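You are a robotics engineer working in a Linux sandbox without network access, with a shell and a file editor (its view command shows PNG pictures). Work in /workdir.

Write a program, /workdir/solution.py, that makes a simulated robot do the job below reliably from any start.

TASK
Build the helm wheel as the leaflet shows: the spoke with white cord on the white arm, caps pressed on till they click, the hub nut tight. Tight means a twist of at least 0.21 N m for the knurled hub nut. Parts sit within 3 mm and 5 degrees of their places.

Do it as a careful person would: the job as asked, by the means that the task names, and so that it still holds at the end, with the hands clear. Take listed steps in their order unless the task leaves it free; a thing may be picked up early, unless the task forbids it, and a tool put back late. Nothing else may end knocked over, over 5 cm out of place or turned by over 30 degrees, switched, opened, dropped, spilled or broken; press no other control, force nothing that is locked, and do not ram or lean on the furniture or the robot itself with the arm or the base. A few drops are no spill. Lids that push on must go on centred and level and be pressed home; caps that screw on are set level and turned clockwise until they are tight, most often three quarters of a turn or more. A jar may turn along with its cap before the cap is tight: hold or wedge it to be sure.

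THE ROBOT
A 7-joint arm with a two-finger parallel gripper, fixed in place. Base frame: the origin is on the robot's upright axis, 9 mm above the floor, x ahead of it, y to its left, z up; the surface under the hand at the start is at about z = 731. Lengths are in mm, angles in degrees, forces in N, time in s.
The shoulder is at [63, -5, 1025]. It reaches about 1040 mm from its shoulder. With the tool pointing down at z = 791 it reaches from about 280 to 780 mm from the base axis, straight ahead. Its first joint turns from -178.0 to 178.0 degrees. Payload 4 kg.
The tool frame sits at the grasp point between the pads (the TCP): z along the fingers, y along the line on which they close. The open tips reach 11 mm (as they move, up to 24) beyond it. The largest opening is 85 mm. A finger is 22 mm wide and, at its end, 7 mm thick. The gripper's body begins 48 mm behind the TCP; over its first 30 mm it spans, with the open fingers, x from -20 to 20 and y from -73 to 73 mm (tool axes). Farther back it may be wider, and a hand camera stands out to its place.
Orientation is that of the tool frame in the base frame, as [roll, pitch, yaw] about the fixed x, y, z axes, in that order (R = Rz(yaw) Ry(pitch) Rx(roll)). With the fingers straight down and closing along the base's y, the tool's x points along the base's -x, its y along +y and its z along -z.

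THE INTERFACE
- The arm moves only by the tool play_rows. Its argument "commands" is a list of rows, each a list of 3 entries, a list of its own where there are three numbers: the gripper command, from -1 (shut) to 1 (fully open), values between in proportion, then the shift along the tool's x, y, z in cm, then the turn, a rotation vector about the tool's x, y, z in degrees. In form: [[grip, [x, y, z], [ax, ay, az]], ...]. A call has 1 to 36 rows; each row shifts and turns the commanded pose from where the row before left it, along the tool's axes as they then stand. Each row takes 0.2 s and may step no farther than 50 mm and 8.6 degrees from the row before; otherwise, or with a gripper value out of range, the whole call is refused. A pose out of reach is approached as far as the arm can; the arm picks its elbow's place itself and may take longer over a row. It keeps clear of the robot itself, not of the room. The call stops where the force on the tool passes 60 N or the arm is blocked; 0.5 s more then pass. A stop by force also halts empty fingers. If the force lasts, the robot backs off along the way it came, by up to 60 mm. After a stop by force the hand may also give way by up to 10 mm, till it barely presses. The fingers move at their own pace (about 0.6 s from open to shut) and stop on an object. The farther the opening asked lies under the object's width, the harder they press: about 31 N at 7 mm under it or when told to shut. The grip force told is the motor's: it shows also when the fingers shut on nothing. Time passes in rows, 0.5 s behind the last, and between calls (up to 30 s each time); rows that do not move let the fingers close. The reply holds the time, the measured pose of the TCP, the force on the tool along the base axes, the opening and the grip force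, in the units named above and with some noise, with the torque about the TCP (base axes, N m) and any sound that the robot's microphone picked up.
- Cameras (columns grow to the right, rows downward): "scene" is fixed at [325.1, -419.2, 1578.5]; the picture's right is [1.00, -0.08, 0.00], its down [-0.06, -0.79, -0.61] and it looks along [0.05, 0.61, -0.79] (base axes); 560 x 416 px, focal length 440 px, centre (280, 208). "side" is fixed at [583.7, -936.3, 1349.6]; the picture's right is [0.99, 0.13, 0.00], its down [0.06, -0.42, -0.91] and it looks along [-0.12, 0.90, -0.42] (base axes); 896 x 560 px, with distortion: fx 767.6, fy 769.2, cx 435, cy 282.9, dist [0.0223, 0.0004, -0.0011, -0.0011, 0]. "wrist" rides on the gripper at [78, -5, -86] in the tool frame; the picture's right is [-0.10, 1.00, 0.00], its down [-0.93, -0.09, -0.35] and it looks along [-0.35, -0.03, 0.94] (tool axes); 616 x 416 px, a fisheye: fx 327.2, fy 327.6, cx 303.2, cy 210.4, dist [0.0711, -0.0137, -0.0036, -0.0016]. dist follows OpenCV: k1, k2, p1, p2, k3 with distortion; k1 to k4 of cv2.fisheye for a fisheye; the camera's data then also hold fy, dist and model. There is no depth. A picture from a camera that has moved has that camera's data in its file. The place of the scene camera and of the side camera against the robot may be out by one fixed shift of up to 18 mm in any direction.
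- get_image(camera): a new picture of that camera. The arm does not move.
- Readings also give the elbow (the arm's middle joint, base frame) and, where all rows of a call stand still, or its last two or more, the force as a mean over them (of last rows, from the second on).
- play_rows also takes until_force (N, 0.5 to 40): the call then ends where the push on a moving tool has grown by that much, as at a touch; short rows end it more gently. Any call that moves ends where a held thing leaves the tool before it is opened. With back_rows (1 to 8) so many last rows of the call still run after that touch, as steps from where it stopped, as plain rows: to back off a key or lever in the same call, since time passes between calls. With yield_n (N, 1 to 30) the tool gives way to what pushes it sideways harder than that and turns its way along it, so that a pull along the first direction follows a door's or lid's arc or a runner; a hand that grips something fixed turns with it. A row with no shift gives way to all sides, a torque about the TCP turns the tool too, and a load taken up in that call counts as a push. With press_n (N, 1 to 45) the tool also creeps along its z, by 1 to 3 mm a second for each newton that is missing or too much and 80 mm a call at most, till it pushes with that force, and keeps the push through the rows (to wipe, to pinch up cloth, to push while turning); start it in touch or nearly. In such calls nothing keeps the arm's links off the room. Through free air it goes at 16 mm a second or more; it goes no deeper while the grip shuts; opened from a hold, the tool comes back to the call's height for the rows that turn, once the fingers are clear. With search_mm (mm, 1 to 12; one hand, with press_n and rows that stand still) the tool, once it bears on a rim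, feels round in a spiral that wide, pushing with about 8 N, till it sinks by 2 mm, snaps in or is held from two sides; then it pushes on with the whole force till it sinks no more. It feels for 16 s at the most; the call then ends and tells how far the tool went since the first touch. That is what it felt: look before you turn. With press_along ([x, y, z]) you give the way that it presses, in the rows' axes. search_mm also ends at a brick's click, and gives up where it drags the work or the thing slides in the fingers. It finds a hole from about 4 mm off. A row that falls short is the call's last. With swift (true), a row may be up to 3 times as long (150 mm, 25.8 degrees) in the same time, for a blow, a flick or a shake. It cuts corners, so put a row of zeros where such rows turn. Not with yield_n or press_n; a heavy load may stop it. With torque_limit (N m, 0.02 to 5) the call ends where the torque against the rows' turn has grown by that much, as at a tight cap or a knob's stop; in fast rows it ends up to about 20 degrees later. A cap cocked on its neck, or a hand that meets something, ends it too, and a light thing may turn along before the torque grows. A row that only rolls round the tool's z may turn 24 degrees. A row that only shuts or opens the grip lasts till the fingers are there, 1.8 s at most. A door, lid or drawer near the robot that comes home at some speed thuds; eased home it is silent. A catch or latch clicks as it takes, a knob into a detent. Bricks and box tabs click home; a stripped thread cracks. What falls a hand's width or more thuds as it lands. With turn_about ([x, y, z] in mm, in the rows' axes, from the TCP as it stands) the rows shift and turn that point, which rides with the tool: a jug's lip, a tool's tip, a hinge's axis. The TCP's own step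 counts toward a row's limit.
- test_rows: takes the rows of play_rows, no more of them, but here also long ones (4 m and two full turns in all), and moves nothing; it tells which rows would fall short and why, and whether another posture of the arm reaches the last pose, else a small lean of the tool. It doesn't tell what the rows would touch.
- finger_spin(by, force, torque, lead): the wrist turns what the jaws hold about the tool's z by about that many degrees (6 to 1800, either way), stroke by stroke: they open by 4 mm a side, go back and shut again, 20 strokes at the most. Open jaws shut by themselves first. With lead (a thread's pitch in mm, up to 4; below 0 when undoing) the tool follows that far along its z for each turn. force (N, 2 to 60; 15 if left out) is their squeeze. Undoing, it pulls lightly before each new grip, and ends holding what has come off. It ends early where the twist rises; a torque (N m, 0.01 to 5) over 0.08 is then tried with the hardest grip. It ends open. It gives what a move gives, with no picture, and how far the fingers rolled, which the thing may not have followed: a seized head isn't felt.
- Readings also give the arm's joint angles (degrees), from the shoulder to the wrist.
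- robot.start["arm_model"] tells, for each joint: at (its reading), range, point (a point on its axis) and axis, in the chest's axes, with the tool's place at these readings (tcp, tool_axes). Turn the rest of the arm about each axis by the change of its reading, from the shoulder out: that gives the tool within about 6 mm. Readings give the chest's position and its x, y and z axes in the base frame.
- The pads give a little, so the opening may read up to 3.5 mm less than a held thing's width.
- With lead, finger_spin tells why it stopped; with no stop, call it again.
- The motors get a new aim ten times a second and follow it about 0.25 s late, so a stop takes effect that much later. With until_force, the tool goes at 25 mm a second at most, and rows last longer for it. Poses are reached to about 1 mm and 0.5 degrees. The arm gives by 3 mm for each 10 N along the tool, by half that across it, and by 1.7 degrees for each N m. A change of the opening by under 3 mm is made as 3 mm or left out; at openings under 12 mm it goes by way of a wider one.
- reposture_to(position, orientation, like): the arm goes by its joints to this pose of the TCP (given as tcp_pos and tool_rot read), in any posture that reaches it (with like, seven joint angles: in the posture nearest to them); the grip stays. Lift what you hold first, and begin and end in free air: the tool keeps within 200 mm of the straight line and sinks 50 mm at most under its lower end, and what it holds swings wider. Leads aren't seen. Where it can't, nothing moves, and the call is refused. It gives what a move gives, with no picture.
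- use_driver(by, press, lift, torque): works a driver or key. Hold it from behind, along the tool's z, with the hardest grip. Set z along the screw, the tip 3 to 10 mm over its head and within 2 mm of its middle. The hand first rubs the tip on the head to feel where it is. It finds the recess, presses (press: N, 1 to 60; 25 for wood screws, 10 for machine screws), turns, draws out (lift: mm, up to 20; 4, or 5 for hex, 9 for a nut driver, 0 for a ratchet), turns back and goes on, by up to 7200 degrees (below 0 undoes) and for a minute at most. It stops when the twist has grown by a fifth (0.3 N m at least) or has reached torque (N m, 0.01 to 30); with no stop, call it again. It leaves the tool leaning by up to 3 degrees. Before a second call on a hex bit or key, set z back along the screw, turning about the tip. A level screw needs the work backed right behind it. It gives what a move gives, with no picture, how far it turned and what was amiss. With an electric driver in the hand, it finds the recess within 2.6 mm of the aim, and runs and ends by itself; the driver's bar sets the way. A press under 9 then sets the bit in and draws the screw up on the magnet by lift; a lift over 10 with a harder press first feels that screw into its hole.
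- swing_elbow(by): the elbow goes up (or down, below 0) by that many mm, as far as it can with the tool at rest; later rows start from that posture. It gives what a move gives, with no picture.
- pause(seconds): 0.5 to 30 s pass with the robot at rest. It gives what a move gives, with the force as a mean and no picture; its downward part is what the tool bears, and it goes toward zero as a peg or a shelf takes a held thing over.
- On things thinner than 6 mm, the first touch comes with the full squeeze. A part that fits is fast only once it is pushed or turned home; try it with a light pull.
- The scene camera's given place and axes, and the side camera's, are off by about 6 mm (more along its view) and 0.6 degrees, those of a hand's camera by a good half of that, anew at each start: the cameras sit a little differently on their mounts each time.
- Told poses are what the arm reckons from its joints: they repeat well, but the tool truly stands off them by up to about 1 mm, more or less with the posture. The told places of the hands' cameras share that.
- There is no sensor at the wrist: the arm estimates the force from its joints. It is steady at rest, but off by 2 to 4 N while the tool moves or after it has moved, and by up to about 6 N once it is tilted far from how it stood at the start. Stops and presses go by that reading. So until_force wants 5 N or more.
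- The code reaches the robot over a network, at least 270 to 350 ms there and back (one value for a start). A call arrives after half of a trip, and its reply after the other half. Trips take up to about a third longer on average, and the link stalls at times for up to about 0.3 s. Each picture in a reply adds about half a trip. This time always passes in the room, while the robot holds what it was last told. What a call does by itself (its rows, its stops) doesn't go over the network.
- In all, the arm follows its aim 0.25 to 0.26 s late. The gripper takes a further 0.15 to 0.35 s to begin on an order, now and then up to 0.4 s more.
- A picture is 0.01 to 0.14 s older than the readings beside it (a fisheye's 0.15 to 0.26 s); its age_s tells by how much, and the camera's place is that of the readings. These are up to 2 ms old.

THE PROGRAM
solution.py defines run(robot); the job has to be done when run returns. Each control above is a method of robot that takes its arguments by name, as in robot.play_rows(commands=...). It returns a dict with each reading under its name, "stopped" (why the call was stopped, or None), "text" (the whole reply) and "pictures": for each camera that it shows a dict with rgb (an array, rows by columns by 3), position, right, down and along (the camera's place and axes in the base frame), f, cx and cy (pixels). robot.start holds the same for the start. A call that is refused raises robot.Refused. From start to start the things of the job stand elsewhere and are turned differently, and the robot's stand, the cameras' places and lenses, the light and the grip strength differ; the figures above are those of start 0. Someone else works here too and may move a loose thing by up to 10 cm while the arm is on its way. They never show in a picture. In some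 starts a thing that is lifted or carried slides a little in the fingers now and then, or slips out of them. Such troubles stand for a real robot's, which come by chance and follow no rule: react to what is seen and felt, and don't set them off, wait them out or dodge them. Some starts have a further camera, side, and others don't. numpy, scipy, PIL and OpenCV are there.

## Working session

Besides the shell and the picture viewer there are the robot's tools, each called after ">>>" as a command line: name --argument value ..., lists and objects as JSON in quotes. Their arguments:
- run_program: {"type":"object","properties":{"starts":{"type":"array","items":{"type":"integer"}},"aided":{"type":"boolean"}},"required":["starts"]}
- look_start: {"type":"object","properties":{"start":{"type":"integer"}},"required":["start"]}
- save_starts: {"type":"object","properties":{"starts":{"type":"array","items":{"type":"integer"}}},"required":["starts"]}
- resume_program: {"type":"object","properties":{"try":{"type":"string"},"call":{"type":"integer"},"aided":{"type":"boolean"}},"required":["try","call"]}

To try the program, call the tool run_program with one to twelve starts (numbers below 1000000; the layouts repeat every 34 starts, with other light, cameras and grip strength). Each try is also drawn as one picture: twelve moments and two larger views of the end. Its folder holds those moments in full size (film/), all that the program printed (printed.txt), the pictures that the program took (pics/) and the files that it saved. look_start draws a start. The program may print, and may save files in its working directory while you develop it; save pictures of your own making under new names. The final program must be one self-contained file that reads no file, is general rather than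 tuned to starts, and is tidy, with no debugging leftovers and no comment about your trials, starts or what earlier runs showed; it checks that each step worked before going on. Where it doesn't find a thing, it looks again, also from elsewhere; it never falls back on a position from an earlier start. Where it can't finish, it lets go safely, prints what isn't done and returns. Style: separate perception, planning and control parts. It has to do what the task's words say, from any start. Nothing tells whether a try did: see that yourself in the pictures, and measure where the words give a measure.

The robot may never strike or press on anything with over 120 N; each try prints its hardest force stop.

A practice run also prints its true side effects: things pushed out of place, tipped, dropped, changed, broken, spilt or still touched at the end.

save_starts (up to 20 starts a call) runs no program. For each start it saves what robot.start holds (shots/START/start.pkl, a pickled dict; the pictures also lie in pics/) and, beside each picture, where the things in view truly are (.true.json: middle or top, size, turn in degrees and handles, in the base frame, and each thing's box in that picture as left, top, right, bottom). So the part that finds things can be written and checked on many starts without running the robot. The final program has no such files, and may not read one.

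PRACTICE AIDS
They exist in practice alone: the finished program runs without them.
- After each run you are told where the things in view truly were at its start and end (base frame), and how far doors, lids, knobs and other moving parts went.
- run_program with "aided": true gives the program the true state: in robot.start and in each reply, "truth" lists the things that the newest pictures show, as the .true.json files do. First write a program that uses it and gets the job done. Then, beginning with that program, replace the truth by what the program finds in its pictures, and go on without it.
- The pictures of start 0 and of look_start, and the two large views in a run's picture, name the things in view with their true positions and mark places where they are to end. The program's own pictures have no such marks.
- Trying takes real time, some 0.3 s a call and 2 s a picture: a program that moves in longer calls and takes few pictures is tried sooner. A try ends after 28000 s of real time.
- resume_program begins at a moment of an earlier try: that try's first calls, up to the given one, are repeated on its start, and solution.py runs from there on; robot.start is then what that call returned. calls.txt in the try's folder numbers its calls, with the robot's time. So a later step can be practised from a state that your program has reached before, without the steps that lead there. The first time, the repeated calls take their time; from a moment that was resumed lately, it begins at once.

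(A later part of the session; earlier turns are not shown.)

```bash
cd /workdir && ls && cat build.sh && wc -l src/* && ls runs 2>/dev/null | tail -30
```

```text
build.sh
data
dev
old
pics
runs
shots
solution.py
src
start0
tmp
#!/bin/bash
# ./build.sh -> final ; ./build.sh dev [extra.py] -> with logging shim
cd /workdir
if [ "$1" = dev ]; then cat src/*.py $2 dev/shim.py > solution.py; else cat src/*.py > solution.py; fi
python3 -c "import ast;ast.parse(open('/workdir/solution.py').read())" && wc -l solution.py
   355 src/a_shapes.py
   210 src/b1_view.py
   153 src/b2_survey.py
   299 src/b3_close.py
   537 src/c_planning.py
   140 src/d_control.py
   438 src/e_task.py
  2132 total
014_start25
014_start26
014_start27
014_start28
014_start29
014_start30
015_start33
015_start34
015_start35
015_start37
015_start38
015_start42
015_start43
015_start46
015_start47
015_start48
015_start55
015_start56
016_start18
016_start23
016_start28
016_start29
016_start36
016_start39
016_start40
016_start41
016_start44
016_start45
016_start49
016_start50
```

```bash
cd /workdir && cat src/e_task.py
```

```text
# ======================================================================================
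# The job
# ======================================================================================

NOMINAL_TABLE = 735.0
SURVEY_HEIGHT = 320.0
KINDS = ("plate", "rim", "spoke", "nut", "cap")     # the larger ones first
TIGHT, FIRM = 0.26, 0.42    # N m: the twist that counts as tight, and the one tried after it
HIGHEST_SEATED = {"cap": 3.5, "nut": 12.8, "spoke": 4.0, "rim": 4.0, "plate": 4.0}


class Builder:
    def __init__(self, robot):
        self.robot, self.arm, self.reach = robot, Arm(robot), Reach(robot.start)
        self.bench = Bench(self.reach)
        self.load = None        # the part in the fingers, with its pose in the tool's axes
        self.doubts = []        # points round which things have to be looked at again
        self.wheel_lost = False

    # ---- getting about ---------------------------------------------------------------

    def travel(self, goal, opening=None):
        arm = self.arm
        if opening is not None and not self.load:
            arm.opening = opening
        tools = self.bench.route(arm.aim, arm.joints[6], goal, max(arm.gap, arm.opening), self.load)
        self.reach.missed.append(goal)
        if tools is None:
            raise Setback("no free way leads there")
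        arm.follow(tools)
        self.reach.missed.pop()
        arm.raise_elbow()
        self.check_load()

    def overview(self, radius, azimuth, table):
        """A picture from high over the table."""
        pitch = np.interp(radius, [400, 640], [15, 22])
        self.travel(pointing_down(self.reach.at(radius, azimuth, table + SURVEY_HEIGHT), azimuth, pitch), 85)
        return self.arm.look()

    def overview_of(self, point, table):
        radius = np.clip(self.reach.radius(point) - 50, 350, 640)
        return self.overview(radius, self.reach.azimuth(point), table)

    def close_views(self, point):
        views = []
        for tool in self.bench.viewpoints(point):
            self.travel(tool, 85)
            views.append(self.arm.look())
        return views if len(views) > 1 else views + [self.overview_of(point, self.bench.table)]

    # ---- finding things --------------------------------------------------------------

    def find_frame(self):
        start = self.robot.start
        hints = [spot_frame([View(picture)], start["tcp_pos"], 700, NOMINAL_TABLE)[:2]
                 for picture in start["pictures"].values()]
        spots = [place[:3, 3] for place, _ in sorted(hints, key=lambda hint: -hint[1])]
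        spots += [self.reach.at(radius, azimuth, 0) for radius in (420, 640)
                  for azimuth in (0, 30, -30, 60, -60, 90, -90)]
        self.arm.move(raised(self.arm.aim, max(NOMINAL_TABLE + SURVEY_HEIGHT - self.arm.aim[2, 3], 0)))
        for spot in spots:
            for _ in range(2):
                view = self.overview_of(spot, NOMINAL_TABLE)
                guess, score, _ = spot_frame([view], spot, 350, NOMINAL_TABLE)
                fit = fit_shape(SHAPES["frame"], guess, [view], (15, 15, 30, 0, 0, 4), (6, 6, 25, 0, 0, 0))
                if fit.quality > 0.55 and fit.count > 400:
                    return fit.place
                if score < 0.4:
                    break
                spot = guess[:3, 3]
        raise Setback("the wheel frame was not found")

    def calibrate_on(self, frame):
        """Looks at the frame from all round, which tells its pose and the camera's true mount."""
        azimuth, views, sightings = self.reach.azimuth(frame[:3, 3]), [], []
        for ahead, aside, height, turn, pitch, roll in (
                (0, 0, 170, 0, 0, 0), (0, -40, 110, 90, 0, 0), (20, 0, 110, 150, 0, 0),
                (30, 0, 120, 0, 22, 0), (-40, 30, 130, 0, 0, 20), (-40, -30, 130, 0, 0, -20),
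                (0, 30, 110, -100, 0, 0)):
            position = apply(pose(*frame[:3, 3], azimuth), (ahead, aside, height))
            tool = pointing_down(position, azimuth + turn, pitch, roll)
            if not self.reach.allows(tool):
                continue
            self.travel(tool)
            view, leeway = self.arm.look(), (9, 9, 9, 2, 2, 3)
            fit = fit_shape(SHAPES["frame"], frame, [view], leeway, (9, 9, 6, 0, 0, 0))
            fit = fit_shape(SHAPES["frame"], fit.place, [view], leeway)
            if fit.quality < 0.55:
                raise Setback("the wheel frame has moved")
            views.append(view)
            sightings.append(inverse(view.camera) @ fit.place)
            frame = calibrate(self.arm.mount, views, sightings, frame)
        white, _, self.bench.tint = spot_frame(views, frame[:3, 3], 150, frame[2, 3])
        self.bench.frame = frame @ pose(yaw=60 * round((yaw_of(white) - yaw_of(frame)) / 60))

    def survey(self):
        """Looks over the whole table for the leaflet and the parts; returns the points that need a closer look."""
        bench, middle = self.bench, self.bench.frame[:3, 3]
        azimuth = self.reach.azimuth(middle)
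        self.overview_of(middle, bench.table)
        stations = [(400, turn) for turn in range(-70, 71, 28)] + [(640, turn) for turn in range(66, -67, -22)]
        views = [self.overview(radius, azimuth + turn, bench.table) for radius, turn in stations]
        if bench.leaflet is None:
            bench.leaflet = spot_leaflet(views, middle, bench.tint)
        if bench.leaflet is None:
            raise Setback("the leaflet was not found")
        chart = TableMap(views, middle, 800, bench.table + 11, bench.leaflet)
        if bench.top is None:
            bench.top = TableTop(chart, bench.tint)
        bench.loose = []
        self.take_inventory(views, chart, close=False)
        missing = [kind for kind in KINDS if bench.missing(kind)]
        return ([part.place[:3, 3] for part in bench.loose if part.score < 0.72]
                + [patch for kind in missing for patch in stray_patches(kind, chart, bench)[:3]]
                + [middle] * bool(missing))

    def search(self):
        """Takes stock afresh: of the whole table, then from nearby of the parts that come next."""
        bench = self.bench
        self.reach.missed.clear()
        points = self.survey()
        points += [part.place[:3, 3] for slot in bench.open_slots()[:1] for part in bench.loose
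                   if part.kind == slot.kind]
        for point in points:
            if all(apart(point, other) > 70 for other in self.doubts):
                self.doubts.append(point)

    def look_around(self, point):
        """Looks afresh at what lies round a point."""
        bench, views = self.bench, self.close_views(point)
        if apart(point, bench.frame[:3, 3]) < 230:
            self.find_wheel(views)
        elif wheel_has_moved(views, bench):
            self.find_wheel(self.close_views(bench.frame[:3, 3]))
        bench.loose = [part for part in bench.loose if apart(part.place[:3, 3], point) > 130]
        self.take_inventory(views, TableMap(views, point, 250, bench.table + 11, bench.leaflet), close=True)
        for kind in KINDS:
            if bench.missing(kind):
                self.find_fallen(kind, views, point)

    def take_inventory(self, views, chart, close):
        """Finds the missing parts that lie on the table."""
        for kind in KINDS:
            if self.bench.missing(kind):
                self.bench.loose += spot_parts(kind, views, chart, self.bench, close)[:self.bench.missing(kind)]

    def find_fallen(self, kind, views, point):
        """Finds a part that has fallen on its pins or on top of something."""
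        bench = self.bench
        slots = [slot for slot in bench.open_slots() if slot.kind == kind
                 and apart(bench.seated(slot).place[:3, 3], point) < 160]
        for slot in slots:
            height = None if slot.efforts else height_in_slot(slot, views, bench)
            if height is not None and -7 < height - HIGHEST_SEATED[kind] < 3 * (kind in DOMED):
                slot.filled = True
                return
        part = Traces(kind, views, point, bench).find(
            [raised(bench.seated(slot).place, share * slot.rise) for slot in slots for share in (0.4, 0.9)
             if kind not in DOMED and apart(bench.seated(slot).place[:3, 3], point) < 70])
        if part:
            bench.loose.append(part)

    def fit_wheel(self, views, screens=()):
        """The wheel as these views show it; the pose that is kept follows it as it creeps."""
        bench = self.bench
        fit = fit_shape(bench.wheel_shape(), bench.frame, views, (1.5, 1.5, 0.5, 0.07, 0.07, 0.7),
                        (2.5, 2.5, 0, 0, 0, 1.2), screens)
        self.wheel_lost = fit.quality < 0.5
        if self.wheel_lost:
            raise Setback("the wheel has moved")
        x, y, _, _, _, yaw = untwist(inverse(bench.frame) @ fit.place) * min(fit.count / 2000, 1)
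        bench.frame = bench.frame @ pose(x, y, 0, yaw)
        return fit.place

    def find_wheel(self, views):
        """Finds the wheel again after it may have been moved."""
        bench, shape = self.bench, self.bench.wheel_shape()

        def fit_from(guess):
            return fit_shape(shape, guess, views, (9, 9, 0, 0, 0, 4), (12, 12, 0, 0, 0, 5))

        fit = fit_from(bench.frame)
        if fit.quality < 0.55:
            x, y, _ = spot_frame(views, bench.frame[:3, 3], 300, bench.table)[0][:3, 3]
            fits = [fit_from(pose(x, y, bench.table, yaw_of(bench.frame) + turn)) for turn in range(-60, 61, 8)]
            fit = max(fits, key=lambda f: f.quality - abs(wrap(yaw_of(f.place) - yaw_of(bench.frame))) / 3000)
        if fit.quality > 0.5:
            bench.frame, self.wheel_lost = fit.place, False

    def height_of(self, slot):
        """Takes a picture and tells how far over its seat a slot's part is, or None."""
        view = self.arm.look()
        self.fit_wheel([view])
        return height_in_slot(slot, [view], self.bench)

    # ---- handling --------------------------------------------------------------------

    def check_load(self):
        if self.load and self.arm.gap < 12:
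            kind, self.load = self.load.kind, None
            raise Setback(f"the {kind} slipped out")

    def pick(self, grasp):
        arm, bench, part = self.arm, self.bench, grasp.part
        self.travel(grasp.tool @ pose(z=-45), grasp.opening)
        fit = settle(part.kind, part.place, [arm.look()], screens=bench.screens())
        if fit.quality < 0.5:
            raise Setback(f"the {part.kind} does not lie as it did")
        tool, part.place = fit.place @ inverse(part.place) @ grasp.tool, fit.place
        arm.move(tool @ pose(z=-28))
        bench.shunned.append(tool)
        if arm.feel_to(tool) and (inverse(tool) @ arm.tool)[2, 3] < -2:
            raise Setback("the fingers met something")
        arm.grip(0)
        if abs(arm.gap - grasp.width) > 3:
            self.let_go()
            raise Setback(f"the fingers missed the {part.kind}")
        bench.shunned.pop()
        bench.loose.remove(part)
        x, _, z = (inverse(arm.tool) @ tool)[:3, 3]
        self.load = replace(part, place=pose(x, 0, z) @ grasp.held)
        arm.move(raised(arm.aim, 30))

    def let_go(self):
        """Opens the fingers, the lower one staying where it is, and draws them back."""
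        arm, slope = self.arm, self.arm.aim[2, 1]
        arm.opening, self.load = min(arm.gap + 7, 85), None
        arm.play([arm.aim, arm.aim @ pose(y=3.5 * np.sign(slope) * (abs(slope) > 0.5))])
        arm.grip(arm.opening)
        arm.move(arm.aim @ pose(z=-15), step=4)
        arm.move(raised(arm.aim @ pose(z=-10), 25))

    def set_down(self):
        arm, bench, load = self.arm, self.bench, self.load
        tool = bench.resting_pose(load, arm.aim, arm.gap, bench.open_slots())
        if tool is None:
            raise Setback("there is no room on the table")
        self.travel(raised(tool, 30))
        arm.feel_to(raised(tool, -1), step=3)
        self.doubts.append((tool @ load.place)[:3, 3])
        self.let_go()

    def seat(self, slot, seat):
        """Puts the held part on its pins."""
        arm, bench, clicks = self.arm, self.bench, self.arm.clicks
        self.travel(raised(bench.frame @ seat @ inverse(self.load.place), slot.rise + 10))
        if not any(self.lower_into(slot, seat, feel_round) for feel_round in (False, True, True)):
            raise Setback(f"the {slot.name} does not go on")
        slot.filled, slot.efforts = True, 0
        slot.fastened = slot.kind == "cap" and arm.clicks > clicks
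        if slot.kind == "nut":
            self.load = None
            arm.spin(600, TIGHT)
        self.let_go()
        if slot.kind != "nut" and not self.shows_seated(slot, self.height_of(slot)):
            slot.filled = False
            raise Setback(f"the {slot.name} is not seen in its place")

    @staticmethod
    def shows_seated(slot, height):
        return height is not None and height < HIGHEST_SEATED[slot.kind] + 3 * (slot.kind in DOMED)

    def lower_into(self, slot, seat, feel_round):
        """Lines the held part up by a picture and lowers it; if it doesn't go on, lifts it again."""
        arm, load, view = self.arm, self.load, self.arm.look()
        self.check_load()
        held = fit_held(load.kind, view.tool @ load.place, view).place
        load.place = inverse(view.tool) @ held
        frame = self.fit_wheel([view], [(SHAPES[load.kind], held)])
        goal = raised(frame, self.bench.table - frame[2, 3]) @ seat @ inverse(load.place)
        first, *way = way_in(slot, goal, frame @ seat)
        arm.move(first)
        arm.feel_along(way, force=10)
        self.check_load()
        height = (arm.tool - goal)[2, 3]
        if feel_round and height > HIGHEST_SEATED[slot.kind]:
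            height = (arm.feel_for_hole() - goal)[2, 3]
            self.check_load()
        if height > HIGHEST_SEATED[slot.kind]:
            arm.move(raised(arm.aim, (goal - arm.aim)[2, 3] + slot.rise + 10))
        return height <= HIGHEST_SEATED[slot.kind]

    def press_cap(self, slot):
        """Presses a cap home with the shut finger tips, more briskly each time."""
        arm, clicks = self.arm, self.arm.clicks
        tool = self.bench.poke_pose(apply(self.bench.seated(slot).place, SHAPES["cap"].top * UP), 0)
        self.travel(raised(tool, 25), 0)
        arm.grip(0)
        arm.move(raised(tool, 6))
        arm.feel_to(raised(tool, -32), force=40, step=min(1.5 + 1.75 * slot.efforts, 5))
        slot.efforts += 1
        slot.fastened = arm.clicks > clicks
        slot.filled = slot.fastened or -4.5 < (arm.tool - tool)[2, 3] < 6.5
        arm.move(raised(tool, 30))
        if not slot.filled:
            raise Setback(f"the {slot.name} is not felt on its pin")

    def tighten_nut(self, slot):
        """Takes the nut by its knurl and screws it on; once it is tight, gives it a firmer twist."""
        arm, bench, width = self.arm, self.bench, GRIP_WIDTH["nut"]
        grip = inverse(bench.frame) @ bench.poke_pose(bench.seated(slot).place[:3, 3], width)
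        self.travel(raised(bench.frame @ grip, 50), width + 12)
        height = self.height_of(slot)
        tool = raised(bench.frame @ grip, 5 if height is None else max(height, 1))
        arm.move(raised(tool, 30))
        arm.feel_to(tool)
        arm.grip(0)
        slot.efforts += 1
        if abs(arm.gap - width) > 2:
            slot.filled = False
            self.let_go()
            raise Setback("the nut is not on the stud")
        if arm.spin(1800, TIGHT) and (height is None or height < 4):
            arm.spin(300, FIRM)
            slot.fastened = True
        self.let_go()

    def shift_wheel(self, shift):
        """Slides the wheel over the table by its stud."""
        arm, bench = self.arm, self.bench
        tool = bench.poke_pose(apply(bench.frame, (30 if bench.empty("plate") else 42) * UP), STUD_WIDTH)
        self.travel(raised(tool, 45), 30)
        self.fit_wheel([arm.look()])
        if arm.feel_to(tool) and (arm.tool - tool)[2, 3] > 3:
            raise Setback("the fingers met something")
        arm.grip(0)
        blocked = arm.feel_to(pose(*shift) @ tool, force=25, step=3)
        bench.frame = pose(*(arm.tool - tool)[:2, 3]) @ bench.frame
        self.let_go()
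        if blocked:
            raise Setback("the wheel does not slide")
        self.doubts.append(bench.frame[:3, 3])

    def back_off(self):
        """After a setback: notes where it happened and gets the hand into free air, in a good posture."""
        arm = self.arm
        arm.rest()
        if self.load and arm.gap < 12:
            self.load = None
        if arm.tool[2, 3] < NOMINAL_TABLE + 140:
            self.doubts = [point for point in self.doubts if apart(point, arm.tool[:3, 3]) > 50]
            self.doubts.append(apply(arm.tool, 25 * UP))
            arm.move(raised(arm.aim @ pose(z=-10), 20))
        _, azimuth, height = self.reach.polar(arm.tool)[:3]
        if arm.contorted:
            safe = pointing_down(self.reach.at(450, azimuth, NOMINAL_TABLE + SURVEY_HEIGHT + 30), azimuth)
            arm.play(arm.line(raised(arm.aim, safe[2, 3] - height), 15))
            arm.reposture(safe, azimuth)

    # ---- the steps -------------------------------------------------------------------

    def advance(self):
        """Does the next thing that the wheel needs; tells whether it could."""
        bench = self.bench
        unfastened = [slot for slot in bench.slots if slot.to_fasten]
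        if bench.frame is None:
            self.calibrate_on(self.find_frame())
        elif bench.top is None:
            self.doubts = self.survey()
        elif self.wheel_lost:
            self.find_wheel(self.close_views(bench.frame[:3, 3]))
            self.wheel_lost = False
        elif self.load:
            self.set_down()
        elif self.doubts:
            self.look_around(self.doubts.pop(0))
        elif unfastened:
            (self.press_cap if unfastened[0].kind == "cap" else self.tighten_nut)(unfastened[0])
        else:
            return self.fetch(bench.open_slots())
        return True

    def fetch(self, slots):
        """Brings a part to one of these slots, or clears the way for that; tells whether it could."""
        bench, shift = self.bench, self.bench.frame_shift()
        if shift is None:
            grasp = bench.next_grasp(slots)
            shift = None if grasp else bench.freeing_shift(slots[0])
        else:
            grasp = bench.easiest_of(bench.swept_by(shift))
        if grasp:
            self.pick(grasp)
            if grasp.slot:
                self.seat(grasp.slot, grasp.seat)
        elif shift is not None:
            self.shift_wheel(shift)
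        return bool(grasp) or shift is not None

    def inspect(self):
        """Looks the wheel over; returns the slots that do not show their part home."""
        bench = self.bench
        views = self.close_views(bench.frame[:3, 3])
        self.find_wheel(views)
        heights = {slot: height_in_slot(slot, views, bench) for slot in bench.slots}
        return [slot for slot, height in heights.items() if height is None or height > 3]

    def build(self):
        """Works through the leaflet till all is done or nothing has helped for a long while."""
        bench, steps, setbacks, searches, best = self.bench, 0, 0, 0, 0
        while (bench.open_slots() or any(slot.to_fasten for slot in bench.slots)) and steps < 70 and searches < 4:
            try:
                if (setbacks > 4 and bench.top and not self.load) or not self.advance():
                    setbacks, searches = 0, searches + 1
                    self.search()
            except Setback as setback:
                print(f"setback: {setback}")
                setbacks += 1
                with suppress(Setback):
                    self.back_off()
            filled, steps = sum(slot.filled for slot in bench.slots), steps + 1
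            if filled > best:
                best, steps, setbacks, searches = filled, 0, 0, 0

    def finish(self):
        """Empties the hand, checks the wheel, draws the hand back and says what is left undone."""
        arm, bench = self.arm, self.bench
        undone = [slot for slot in bench.slots if not slot.done]
        with suppress(Setback):
            if self.load:
                self.set_down()
        with suppress(Setback):
            if self.load:
                arm.feel_to(raised(arm.aim, bench.table - arm.aim[2, 3]))
                self.let_go()
            if bench.top:
                undone += [slot for slot in self.inspect() if slot.done]
        with suppress(Setback):
            arm.move(raised(arm.aim, max(NOMINAL_TABLE + 200 - arm.aim[2, 3], 0)))
        print("not done: " + ", ".join(slot.name for slot in undone) if undone else "the wheel is built")


def run(robot):
    builder = Builder(robot)
    builder.build()
    builder.finish()
```

```bash
cd /workdir && cat src/c_planning.py
```

```text
# ======================================================================================
# Planning
# ======================================================================================

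@dataclass(eq=False)
class Slot:
    """A place on the wheel: a kind of part and its seat in the axes of the frame."""
    name: str
    kind: str
    seat: np.ndarray
    entry: float            # the height at which the part meets its pin
    king: bool = False
    filled: bool = False
    fastened: bool = False
    efforts: int = 0        # how often fastening it has been tried

    @property
    def rise(self):
        """How far over its seat the part meets its pin."""
        return self.entry - self.seat[2, 3]

    @property
    def done(self):
        return self.filled and (self.fastened or self.kind not in DOMED)

    @property
    def to_fasten(self):
        return self.filled and not self.done and self.efforts < (4 if self.kind == "cap" else 8)

    def takes(self, part):
        return (part.kind, part.king) == (self.kind, self.king)


def leaflet_slots():
    """The wheel's slots in the order of the leaflet."""
    deck = BASE_THICK + WOOD_THICK
    arms = [pose(yaw=60 * k) for k in range(6)]
    slots = [Slot(f"spoke {k}" if k else "king spoke", "spoke", arm @ pose(PIN_CIRCLE, 0, BASE_THICK),
                  OUTER_PIN_TOP, king=k == 0) for k, arm in enumerate(arms)]
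    slots += [Slot(f"rim piece {k}", "rim", arm @ pose(yaw=30) @ pose(PIN_CIRCLE, 0, BASE_THICK, -90), PIN_TOP)
              for k, arm in enumerate(arms, 1)]
    slots += [Slot(f"cap {k}", "cap", arm @ pose(PIN_CIRCLE, 0, deck), OUTER_PIN_TOP)
              for k, arm in enumerate(arms, 1)]
    return slots + [Slot("hub plate", "plate", pose(z=deck), STUD_TOP),
                    Slot("hub nut", "nut", pose(z=deck + SHAPES["plate"].top), STUD_TOP)]


def hand_boxes(gap):
    """The hand as boxes (low corner, high corner) in the tool's axes, the two pads first."""
    half, tip = gap / 2, fingertip(gap)
    finger = np.array([((-11, half, tip - 38), (11, half + 7.5, tip)),
                       ((-8, half, tip - 50), (8, half + 12, tip - 16)),
                       ((-20, 0, -90), (20, half + 32, tip - 38))])
    body = [((-47, -47, -360), (47, 47, -80)), ((35, -25, -125), (105, 20, -76)),
            ((-68, -30, -125), (-35, 30, -74)), ((30, -48, -185), (88, 48, -135))]
    return np.r_[np.stack([finger, np.sort(finger * (1, -1, 1), axis=1)], 1).reshape(-1, 2, 3), body]


def lowest(place, boxes):
    """The height of the lowest corner of some boxes."""
    return place[2, 3] + (boxes * place[2, :3]).min(1).sum(1).min()


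def pointing_down(position, yaw, pitch=0.0, roll=0.0):
    """A tool pose: the camera lies toward `yaw`, and a pitch points the fingers that way too."""
    return pose(*position, yaw) @ twist([0, 0, 0, 180 + roll, 0, 0]) @ twist([0, 0, 0, 0, pitch, 0])


def count_near(poses, tool, distance):
    """How many of the poses lie within so many mm and degrees of a tool pose."""
    return sum(np.linalg.norm(untwist(inverse(other) @ tool)) < distance for other in poses)


class Reach:
    """The arm's main lengths, and tool poses as polar coordinates round its first joint."""

    def __init__(self, start):
        model = start["arm_model"]
        points = np.array(model["point"] + [model["tcp"]]) @ start["chest axes"] + start["chest position"]
        self.shoulder = np.r_[points[0, :2], points[1, 2]]
        self.upper, self.fore, self.hand = np.linalg.norm(np.diff(points[1::2], axis=0), axis=1)
        self.missed = []        # tool poses that the arm did not get to

    def azimuth(self, point):
        return heading(point[:2] - self.shoulder[:2])

    def radius(self, points):
        return np.linalg.norm(points[..., :2] - self.shoulder[:2], axis=-1)

    def at(self, radius, azimuth, height):
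        return np.r_[self.shoulder[:2], height] + radius * direction(azimuth)

    def polar(self, tool):
        """Radius, azimuth, height, the wrist's turn, pitch and roll."""
        azimuth = self.azimuth(tool[:3, 3])
        axes = (inverse(pointing_down((0, 0, 0), azimuth)) @ tool)[:3, :3]
        turn, roll, pitch = Rotation.from_matrix(axes).as_euler("ZXY", degrees=True)
        return np.array([self.radius(tool[:3, 3]), azimuth, tool[2, 3], -turn, pitch, roll])

    def tool(self, polar):
        return pointing_down(self.at(*polar[:3]), polar[1] + polar[3], *polar[4:])

    def links(self, tool):
        """The lines to the wrist from the shoulder and from the raised elbow."""
        span = tool[:3, 3] - self.hand * tool[:3, 2] - self.shoulder
        along = (self.upper ** 2 - self.fore ** 2 + span @ span) / (2 * np.linalg.norm(span))
        upward = unit(UP - span * span[2] / (span @ span))
        return span, span - along * unit(span) - np.sqrt(max(self.upper ** 2 - along ** 2, 0)) * upward

    def turn(self, tool):
        return abs(self.polar(tool)[3])

    def winding(self, tool):
        """How far the last joint is wound at this pose; a leaning hand may add to the wrist's turn."""
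        turn = self.polar(tool)[3]
        return max(abs(turn), abs(turn + wrap(heading(self.links(tool)[1] @ tool[:3, :3]) - turn)))

    def allows(self, tool, spare=0.0):
        """Whether the arm can take this pose, elbow up and wrist bent, with `spare` mm of stretch left."""
        span, forearm = self.links(tool)
        least_bend = angle_between(span, tool[:3, 2]) - angle_between(span, forearm)
        return (245 + spare < np.linalg.norm(span) < self.upper + self.fore - 12 - spare
                and least_bend > 8 + spare / 2 and angle_between(forearm, tool[:3, 2]) < 112 - spare / 4)

    def works_at(self, tool, spare=0.0):
        """Whether the arm can come down to this pose."""
        return (self.allows(tool, spare) and self.allows(raised(tool, 50), spare) and self.winding(tool) < 170
                and count_near(self.missed, tool, 60) < 2)


class Obstacles:
    """Points that the hand has to keep clear of."""

    def __init__(self, things):
        self.points = np.concatenate([np.zeros((0, 3))] + [thing.hull for thing in things])
        self.margin = np.concatenate([np.zeros(0)] + [
            np.full(len(HULLS[thing.kind]), 6.0 * (thing.kind == "leaflet")) for thing in things])

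    def clearance(self, place, boxes):
        high = self.points[:, 2] > lowest(place, boxes) - 26
        points, margin = apply(inverse(place), self.points[high]), self.margin[high]
        near = ((points > boxes.min((0, 1)) - 26) & (points < boxes.max((0, 1)) + 26)).all(1)
        outside = np.maximum(boxes[:, :1] - points[near], points[near] - boxes[:, 1:]).clip(0)
        return float((np.linalg.norm(outside, axis=-1) - margin[near]).min(initial=20.0))


GRIP_WIDTH = {"spoke": 20.0, "rim": 30.0, "cap": 15.8, "plate": 29.0, "nut": 31.5}
GRIP_SINK = {"spoke": 6.0, "rim": 6.0, "cap": 2.5, "plate": 3.5, "nut": 4.0}    # the tips under the spot
GRIP_SPOTS = {"spoke": [pose(x, 0, 10) for x in (0, -84)],
              "rim": [pose(y=-PIN_CIRCLE) @ pose(yaw=a) @ pose(0, PIN_CIRCLE, 10) for a in (0, -15, 15)],
              "cap": [pose(z=5)], "plate": [pose(z=11)], "nut": [pose(z=7)]}
NUT_DOME_WIDTH = 26.0
BULGE_WIDTH = 18.0          # of a spoke's turned neck and handle
STEEPEST_LEAN = 56.0        # of the hand with its tips on the table
DRAG_GIVE = 4.5             # how far the wheel lags behind the hand that slides it
DETOUR = 70.0               # what it costs to set a part down and take it anew


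@dataclass
class Grasp:
    part: Part
    tool: np.ndarray
    held: np.ndarray        # the part's pose in the tool's axes once the fingers are shut
    width: float
    opening: float
    cost: float = 0.0
    slot: Slot = None       # where the part can go straight away, held like this
    seat: np.ndarray = None     # the pose that it then gets, in the axes of the frame


def leans(part):
    """Ways to set the hand to a part, the easiest first: effort, pitch, roll, skew and offset."""
    rolls = (-14, -7, 0, 7, 14) if part.kind in WOODEN else [0]
    skews = (-20, -10, 0, 10, 20) if part.kind in WOODEN or within(part.tilt, 45, 150) else [0]
    offsets = (-5, 0, 5) if part.kind == "cap" else [0]
    return sorted((abs(pitch) + 3 * abs(roll) + 2 * abs(skew) + 3 * abs(offset), pitch, roll, skew, offset)
                  for pitch, roll, skew, offset in product(range(-40, 41, 8), rolls, skews, offsets))


def holds(part):
    """Where a part may be held: a spot, which of its axes lies across the part, and the width there."""
    spots, top = GRIP_SPOTS[part.kind], SHAPES[part.kind].top
    ways = [(spot, 1, GRIP_WIDTH[part.kind]) for spot in spots]
    if part.kind in WOODEN:
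        ways += [(spot, 2, top) for spot in spots]
    if part.kind == "spoke":
        ways += [(pose(x, 0, top / 2), axis, BULGE_WIDTH) for x in (-51, 59) for axis in (1, 2)]
    elif part.kind == "nut":
        ways.append((pose(z=top / 2), 2, top) if part.tipped else (pose(z=18.5), 1, NUT_DOME_WIDTH))
    return ways


def pinch_axes(part):
    """Axes for pinching a part, y across it and z downward; its pose in them, its width, and if it is a makeshift."""
    wooden = part.kind in WOODEN
    for (spot, axis, width), sign in product(holds(part), (-1, 1)):
        for yaw in [0] if wooden or axis == 2 else range(0, 180, 15):
            place = part.place @ pose(yaw=yaw)
            axes = place @ spot
            across = sign * axes[:3, axis]
            if abs(across[2]) < (0.72 if wooden else 0.13):
                down = unit(across * across[2] - UP)
                axes[:3, :3] = np.c_[np.cross(across, down), across, down]
                yield axes, inverse(axes) @ place, width, spot is not GRIP_SPOTS[part.kind][0]


def pinch(part, axes, held, width, lean, table):
    """The grasp in these axes; the shutting fingers turn the part by the roll and the skew."""
    pitch, roll, skew, offset = lean
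    sink = GRIP_SINK[part.kind]
    if part.tipped and part.kind in WOODEN:
        sink = 4.0 if width == BULGE_WIDTH else -2.0
    elif part.tipped:
        sink, offset = 5.0 + abs(pitch) / 20, offset + 3.0
    hand = twist([0, 0, 0, 0, pitch, 0]) @ pose(np.clip(pitch / 4 + offset, -7, 7))
    reached = -lowest(pointing_down((0, 0, 0), 0) @ hand, hand_boxes(width)[:2])
    hand = hand @ pose(z=(sink - reached) / hand[2, 2])
    tool = axes @ pose(yaw=skew) @ twist([0, 0, 0, roll, 0, 0]) @ hand
    opening = width + 4 + 0.5 * abs(skew) + 0.3 * abs(roll)
    back = max(table + 1.2 - lowest(tool, hand_boxes(opening + 6)), 0) / -tool[2, 2]
    return Grasp(part, tool @ pose(z=-back), pose(z=back) @ inverse(hand) @ held, width, opening, back ** 2)


def righting(held):
    """The turn of an upright hand that brings a held part as nearly upright as it may on the table."""
    axis = unit(np.cross(held[:3, 2], -UP)) if held[2, 2] < 0.7 else np.array([0, 1.0, 0])
    most = STEEPEST_LEAN if axis[1] > -0.5 else 40.0
    return twist([0, 0, 0, *min(angle_between(held[:3, 2], -UP), most) * axis])


def release_pose(load, gap):
    """The tool pose that sets a held part down at the origin."""
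    tool = pointing_down((0, 0, 0), 0) @ righting(load.place)
    body = apply(tool, load.hull)
    return pose(*-body.mean(0)[:2], -min(body[:, 2].min(), lowest(tool, hand_boxes(gap)))) @ tool


def way_in(slot, goal, seat):
    """The tool poses that lower a part on its pins; a rim piece comes in between the spokes from outside."""
    heights = np.r_[np.arange(slot.rise + 5, slot.rise - 3, -1.2), np.arange(slot.rise - 4, -5, -2.5)]
    outward = seat[:3, 1] * (slot.kind == "rim")
    return [pose(*height * UP + np.interp(height - slot.rise, (-1, 2.3), (0, 2.2)) * outward) @ goal
            for height in heights]


class Bench:
    """What is known of the table, and the plans that follow from it."""

    def __init__(self, reach):
        self.reach, self.slots, self.loose = reach, leaflet_slots(), []
        self.frame = self.leaflet = self.tint = self.top = None
        self.shunned = []       # tool poses at which a grasp failed

    @property
    def table(self):
        return self.frame[2, 3]

    def seated(self, slot):
        return Part(slot.kind, self.frame @ slot.seat)

    def wheel(self):
        return [Part("frame", self.frame)] + [self.seated(slot) for slot in self.slots if slot.filled]

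    def wheel_shape(self, but=None):
        shape = SHAPES["frame"]
        for slot in self.slots:
            if slot.filled and slot is not but:
                shape = shape.joined(SHAPES[slot.kind], slot.seat)
        return shape

    def screens(self, but=None):
        return [(self.wheel_shape(but), self.frame)]

    def obstacles(self, but=None):
        things = self.wheel() + [Part("leaflet", self.leaflet)] + self.loose
        return Obstacles([thing for thing in things if thing.place is not None and thing is not but])

    def free_cells(self, chart, margin):
        """The cells of a map that lie on the table and clear of all that is known."""
        return (self.top.inset(chart.points) > 0) & ~chart.under(self.wheel() + self.loose, margin)

    def empty(self, kind):
        return [slot for slot in self.slots if slot.kind == kind and not slot.filled]

    def open_slots(self):
        """The empty slots of the first step of the leaflet that has any."""
        empty = [slot for slot in self.slots if not slot.filled]
        return [slot for slot in empty if empty[0].takes(slot)]

    def missing(self, kind):
        """How many parts of a kind the wheel needs beyond the known ones."""
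        return max(len(self.empty(kind)) - sum(part.kind == kind for part in self.loose), 0)

    def lies_flat(self, part):
        return part.tilt < 2.5 and part.place[2, 3] < self.table + 2

    def perched(self, part):
        return part.body[:, 2].max() > self.table + 3 + max(SHAPES[part.kind].top, GRIP_WIDTH[part.kind] * part.tipped)

    # ---- making room -----------------------------------------------------------------

    def lying_within(self, points, margin):
        """The loose parts that, seen from above, come this near to the points."""
        tree = cKDTree(points[:, :2])
        return [part for part in self.loose if tree.query(part.hull[:, :2])[0].min() < margin]

    def in_the_way(self, slot):
        """The loose parts that lie where this slot's part or the fingers have to go."""
        seated = self.seated(slot)
        fingers = [(x, y * (GRIP_WIDTH[slot.kind] / 2 + 10), 0) for x in (-10, 0, 10) for y in (-1, 1)]
        near = self.lying_within(np.r_[seated.hull, apply(seated.place, fingers)], 6)
        return [part for part in near if part.hull[:, 2].max() > seated.place[2, 3] + 2]

    def has_room(self, frame, margin):
        """Whether the wheel can be finished there: within reach, its handles off the leaflet."""
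        tips = [apply(inverse(self.leaflet) @ frame @ slot.seat, (HANDLE[-1][0], 0, 0))
                for slot in self.slots if slot.kind == "spoke" and (margin or not slot.filled)]
        return (all(y < -2 - margin or abs(x) > SHEET_WIDTH / 2 + 25 + margin for x, y, _ in tips)
                and all(self.reach.allows(pointing_down((frame @ slot.seat)[:3, 3] + height * UP, 0), margin)
                        for slot in self.slots if not slot.filled for height in (25, 80)))

    def swept_by(self, shift):
        wheel = np.concatenate([thing.hull for thing in self.wheel()])
        return self.lying_within(np.concatenate([wheel + share * shift for share in (0.3, 0.6, 1)]), 6)

    def frame_shift(self):
        """The least shift that gives the wheel room, or None if it has room."""
        if self.has_room(self.frame, 0):
            return None
        options = []
        for way in direction(np.arange(0, 360, 15.0)):
            for length in range(10, 160, 4):
                moved = pose(*length * way) @ self.frame
                if self.top.inset(moved[:3, 3]) > 130 and self.has_room(moved, 7):
                    cost = length + 10 * len(self.swept_by(length * way)) + 30 * (length > 45)
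                    options.append((cost, *length * way))
                    break
        return np.array(min(options)[1:]) if options else None

    def freeing_shift(self, slot):
        """A small shift of the wheel away from a part for this slot that lies against it, or None."""
        wheel = cKDTree(np.concatenate([thing.body for thing in self.wheel()])[:, :2])
        shifts = [length * way for length in (5, 10) for way in direction(np.arange(0, 360, 15.0))
                  if self.has_room(pose(*length * way) @ self.frame, 3)]
        for part in self.loose:
            if slot.takes(part) and part.body[:, 2].min() < self.table + 3:
                now, *rooms = [wheel.query((part.hull - shift)[:, :2])[0].min() for shift in [0] + shifts]
                if now < 22 and max(rooms, default=0) > now + 2:
                    shift = shifts[np.argmax(rooms)]
                    return shift + DRAG_GIVE * unit(shift)
        return None

    # ---- what goes where -------------------------------------------------------------

    def seatings(self, slot, held):
        """The ways of seating a part held like this: their cost and the part's pose in the frame's axes."""
        obstacles, boxes = self.obstacles(), hand_boxes(GRIP_WIDTH[slot.kind] + 7)
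        for yaw in [0] if slot.kind in WOODEN else range(0, 360, 30):
            seat = slot.seat @ pose(yaw=yaw)
            tool = self.frame @ seat @ inverse(held)
            if self.reach.works_at(tool) and obstacles.clearance(tool, boxes) > 0.3:
                inward = tool[:2, 0] @ (self.frame - tool)[:2, 3] / PIN_CIRCLE
                yield self.reach.turn(tool) / 25 + 5 * (1 - inward), seat

    def best_grasp(self, part, slots, upright=False):
        """The best way to take a part, if it can be, straight to one of these slots; or None."""
        obstacles, ways, best = self.obstacles(but=part), list(pinch_axes(part)), None
        for (effort, *lean), (axes, held, width, makeshift) in product(leans(part)[:1 if upright else None], ways):
            if best and best.cost < effort:
                break
            grasp = pinch(part, axes, held, width, lean, self.table)
            if grasp.cost > 64 or not self.reach.works_at(grasp.tool, 5):
                continue
            boxes = hand_boxes(grasp.opening)
            room = min(obstacles.clearance(grasp.tool @ pose(z=-back), boxes) for back in (0, 5, 10)) - 1
            failures = count_near(self.shunned, grasp.tool, 20)
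            if room < 0.6 + failures:
                continue
            grasp.opening += min(room, 10)
            grasp.cost += (effort + 30 * makeshift + self.reach.turn(grasp.tool) / 40 + 30 / room
                           + 40 * failures + 20 * (1 - part.score))
            if best is None or grasp.cost < best.cost:
                self.follow_through(grasp, [] if part.kind == "nut" and (makeshift or any(lean)) else slots)
                best = grasp if best is None or grasp.cost < best.cost else best
        return best

    def follow_through(self, grasp, slots):
        """Adds to a grasp what comes after it: the slot that it suits, or setting the part down."""
        part, ends = grasp.part, [(DETOUR, None, None)]
        if self.lies_flat(part):
            ends += [(cost, slot, seat) for slot in slots if slot.takes(part)
                     for cost, seat in self.seatings(slot, grasp.held)]
        else:
            tilt_left = angle_between((righting(grasp.held) @ grasp.held)[:3, 2], -UP)
            ends = [(np.interp(tilt_left, (35, 45, 180), (0, 50, 200)), None, None)]
        cost, grasp.slot, grasp.seat = min(ends, key=lambda end: end[0])
        grasp.cost += cost

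    def next_grasp(self, slots):
        """The grasp that does most for these empty slots: a part for one, or what is in the way."""
        blockers = {slot: self.in_the_way(slot) for slot in slots}
        clear = [slot for slot in slots if not blockers[slot]]
        wanted = [part for part in self.loose if slots[0].takes(part)]
        perched = [part for part in self.loose if self.perched(part)]
        neighbours = [other for part in wanted for other in self.lying_within(part.hull, 18) if other not in wanted]
        for parts in (perched, wanted if clear else [], sum(blockers.values(), []), neighbours):
            grasp = self.easiest_of(parts, clear)
            if grasp:
                return grasp
        return None

    def easiest_of(self, parts, slots=()):
        def nearest_slots(part):
            return sorted(slots, key=lambda slot: apart(self.seated(slot).place[:, 3], part.place[:, 3]))[:2]

        grasps = [self.best_grasp(part, nearest_slots(part)) for part in parts]
        return min(filter(None, grasps), key=lambda grasp: grasp.cost, default=None)

    def resting_pose(self, load, now, gap, slots):
        """The tool pose that sets a held part down where it is easy to take again, or None."""
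        obstacles, release = self.obstacles(), release_pose(load, gap)
        shift = self.frame_shift()
        wheel = np.concatenate([self.seated(slot).hull for slot in self.slots])
        taken = cKDTree(np.r_[obstacles.points, wheel, wheel + (0 if shift is None else shift)][:, :2])
        spots = self.top.spots()
        spots = spots[within(self.reach.radius(spots), 280, 760)
                      & (np.linalg.norm(spots - self.frame[:2, 3], axis=1) > 150)]
        options = []
        for yaw in range(0, 360, 20):
            body = spots[:, None] + apply(pose(yaw=yaw) @ release, load.hull[::7])[:, :2]
            room = np.minimum(taken.query(body, distance_upper_bound=70)[0], 0.6 * self.top.inset(body)).min(1)
            cost = (np.linalg.norm(spots - now[:2, 3], axis=1) + 12000 / room.clip(1, 70)
                    + abs(wrap(yaw - yaw_of(now))))
            options += [(c, *spot, yaw) for c, spot in zip(cost[room > 10], spots[room > 10])]
        slots, fallback = [slot for slot in slots if slot.takes(load)], None
        for _, x, y, yaw in sorted(options):
            tool = pose(x, y, self.table, yaw) @ release
            if not self.reach.works_at(tool, 10) or obstacles.clearance(tool, hand_boxes(gap + 10)) < 5:
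                continue
            part = replace(load, place=tool @ load.place)
            again = self.best_grasp(part, slots, upright=True)
            if -tool[2, 2] < 0.7 or again and (again.cost < DETOUR or not slots):
                return tool
            fallback = tool if fallback is None else fallback
        return fallback

    def poke_pose(self, point, gap):
        """The upright tool pose with the finger tips at a point and the most room."""
        obstacles, azimuth = self.obstacles(), self.reach.azimuth(point)
        tools = [pointing_down(point + fingertip(gap) * UP, azimuth + turn) for turn in (0, 60, -60, 120, -120)]
        return max(tools, key=lambda tool: obstacles.clearance(tool, hand_boxes(gap)[4:]))

    def viewpoints(self, point):
        """Tool poses from which the hand camera sees the table round a point from nearby."""
        obstacles, radius, azimuth = self.obstacles(), self.reach.radius(point), self.reach.azimuth(point)
        for ahead, aside in ((-110, -70), (-110, 70), (20, 70), (20, -70)):
            distance = np.clip(np.clip(radius, 310, 780) + ahead + np.interp(radius, (350, 560), (25, 0)), 235, 800)
            bearing = azimuth + np.degrees(aside / distance)
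            for height in range(125, 330, 25):
                tool = pointing_down(self.reach.at(distance - 0.6 * (height - 125), bearing, self.table + height),
                                     bearing, np.interp(distance, (250, 450), (0, 20)))
                if self.reach.allows(tool) and obstacles.clearance(tool, hand_boxes(85)) > 15:
                    yield tool
                    break

    # ---- ways ------------------------------------------------------------------------

    def route(self, start, wrist, goal, gap, load):
        """Tool poses that lead round the arm's base and clear of everything, or None.

        `wrist` is the reading of the last joint, which tells the way to unwind it.
        """
        obstacles = self.obstacles()
        floor = -np.inf if self.frame is None else self.table
        bodies = [(np.eye(4), hand_boxes(gap))]
        if load:
            bodies.append((load.place, np.array([[HULLS[load.kind].min(0), HULLS[load.kind].max(0)]])))

        def room(tool):
            return min(min(obstacles.clearance(tool @ place, boxes), lowest(tool @ place, boxes) - floor)
                       for place, boxes in bodies)

        end_room = [room(end) - 0.5 for end in (start, goal)]

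        def free(tool):
            gone = [np.linalg.norm((tool - end)[:2, 3]) + 100 * abs(tool - end)[:3, :3].max() for end in (start, goal)]
            needed = min(8, *(spare + 0.2 * way for spare, way in zip(end_room, gone)))
            return min(gone) < 1 or (self.reach.allows(tool, -4) and room(tool) >= needed)

        outset = self.reach.polar(start)
        outset[3] = wrist + wrap(outset[3] - wrist)
        for corners in self.courses(outset, self.reach.polar(goal), load):
            tools = []
            for tool in self.along(corners):
                if not free(tool):
                    break
                tools.append(tool)
            else:
                return tools
        return None

    def courses(self, start, goal, load):
        """Corners of ways between two polar poses, the short, low and safe ones first."""
        chance, count = np.random.default_rng(0), 1500
        corners = start + np.array([0, 0, 1 / 3, 2 / 3, 1, 1])[:, None] * (goal - start) + np.zeros((count, 1, 1))
        boldness = chance.random((count, 1, 1)) * (np.arange(count) >= 12)[:, None, None]
        corners[:, 2:4] += boldness * chance.uniform(-1, 1, (count, 2, 6)) * (
            abs(goal - start) / 2 + [260, 25, 0, 50, 0, 0])
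        lift = np.r_[0:96:8, chance.choice([0, 0, 0, 10, 10, 25, 50, 100, 200], count - 12)]
        corners[:, 1:5, 2] = np.maximum(corners[:, 1:5, 2], min(start[2], goal[2]) + lift[:, None])
        corners[:, 2:4, 3] = corners[:, 2:4, 3].clip(-170, 170)
        steps = np.concatenate([np.linspace(corners[:, k], corners[:, k + 1], 10) for k in (1, 2, 3)])
        points = self.reach.shoulder + steps[..., :1] * direction(steps[..., 1])
        length = np.linalg.norm(np.diff(points, axis=0), axis=-1) + abs(np.diff(steps[..., 3], axis=0))
        cost = (length * (1 + (self.hazard(points[1:], load) if load else 0))).sum(0) + lift * (15 if load else 2)
        return corners[np.argsort(cost + 30 * boldness.ravel())]

    def hazard(self, points, load):
        """How badly a part would land if it fell at these points."""
        spread = 45 if load.kind in WOODEN else 25
        wheel = (140 + spread - np.linalg.norm(points[..., :2] - self.frame[:2, 3], axis=-1)) / spread
        others = 1 - cKDTree(self.obstacles().points[:, :2]).query(points[..., :2])[0] / spread
        edge = 1 - self.top.inset(points) / 70
        return 6 * wheel.clip(0, 1) + 2 * others.clip(0, 1) + 12 * edge.clip(0, 1)

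    def along(self, corners):
        """The tool poses, one a row, along the legs between polar corners."""
        for start, goal in zip(corners, corners[1:]):
            change = abs(goal - start)
            length = np.linalg.norm([change[0], np.radians(change[1]) * max(start[0], goal[0]), change[2]])
            count = int(np.ceil(max(length / 20, (change[1] + change[3:].sum()) / 5) - 1e-6))
            for polar in np.linspace(start, goal, count + 1)[1:]:
                yield self.reach.tool(polar)
            if count:
                yield self.reach.tool(goal)
```

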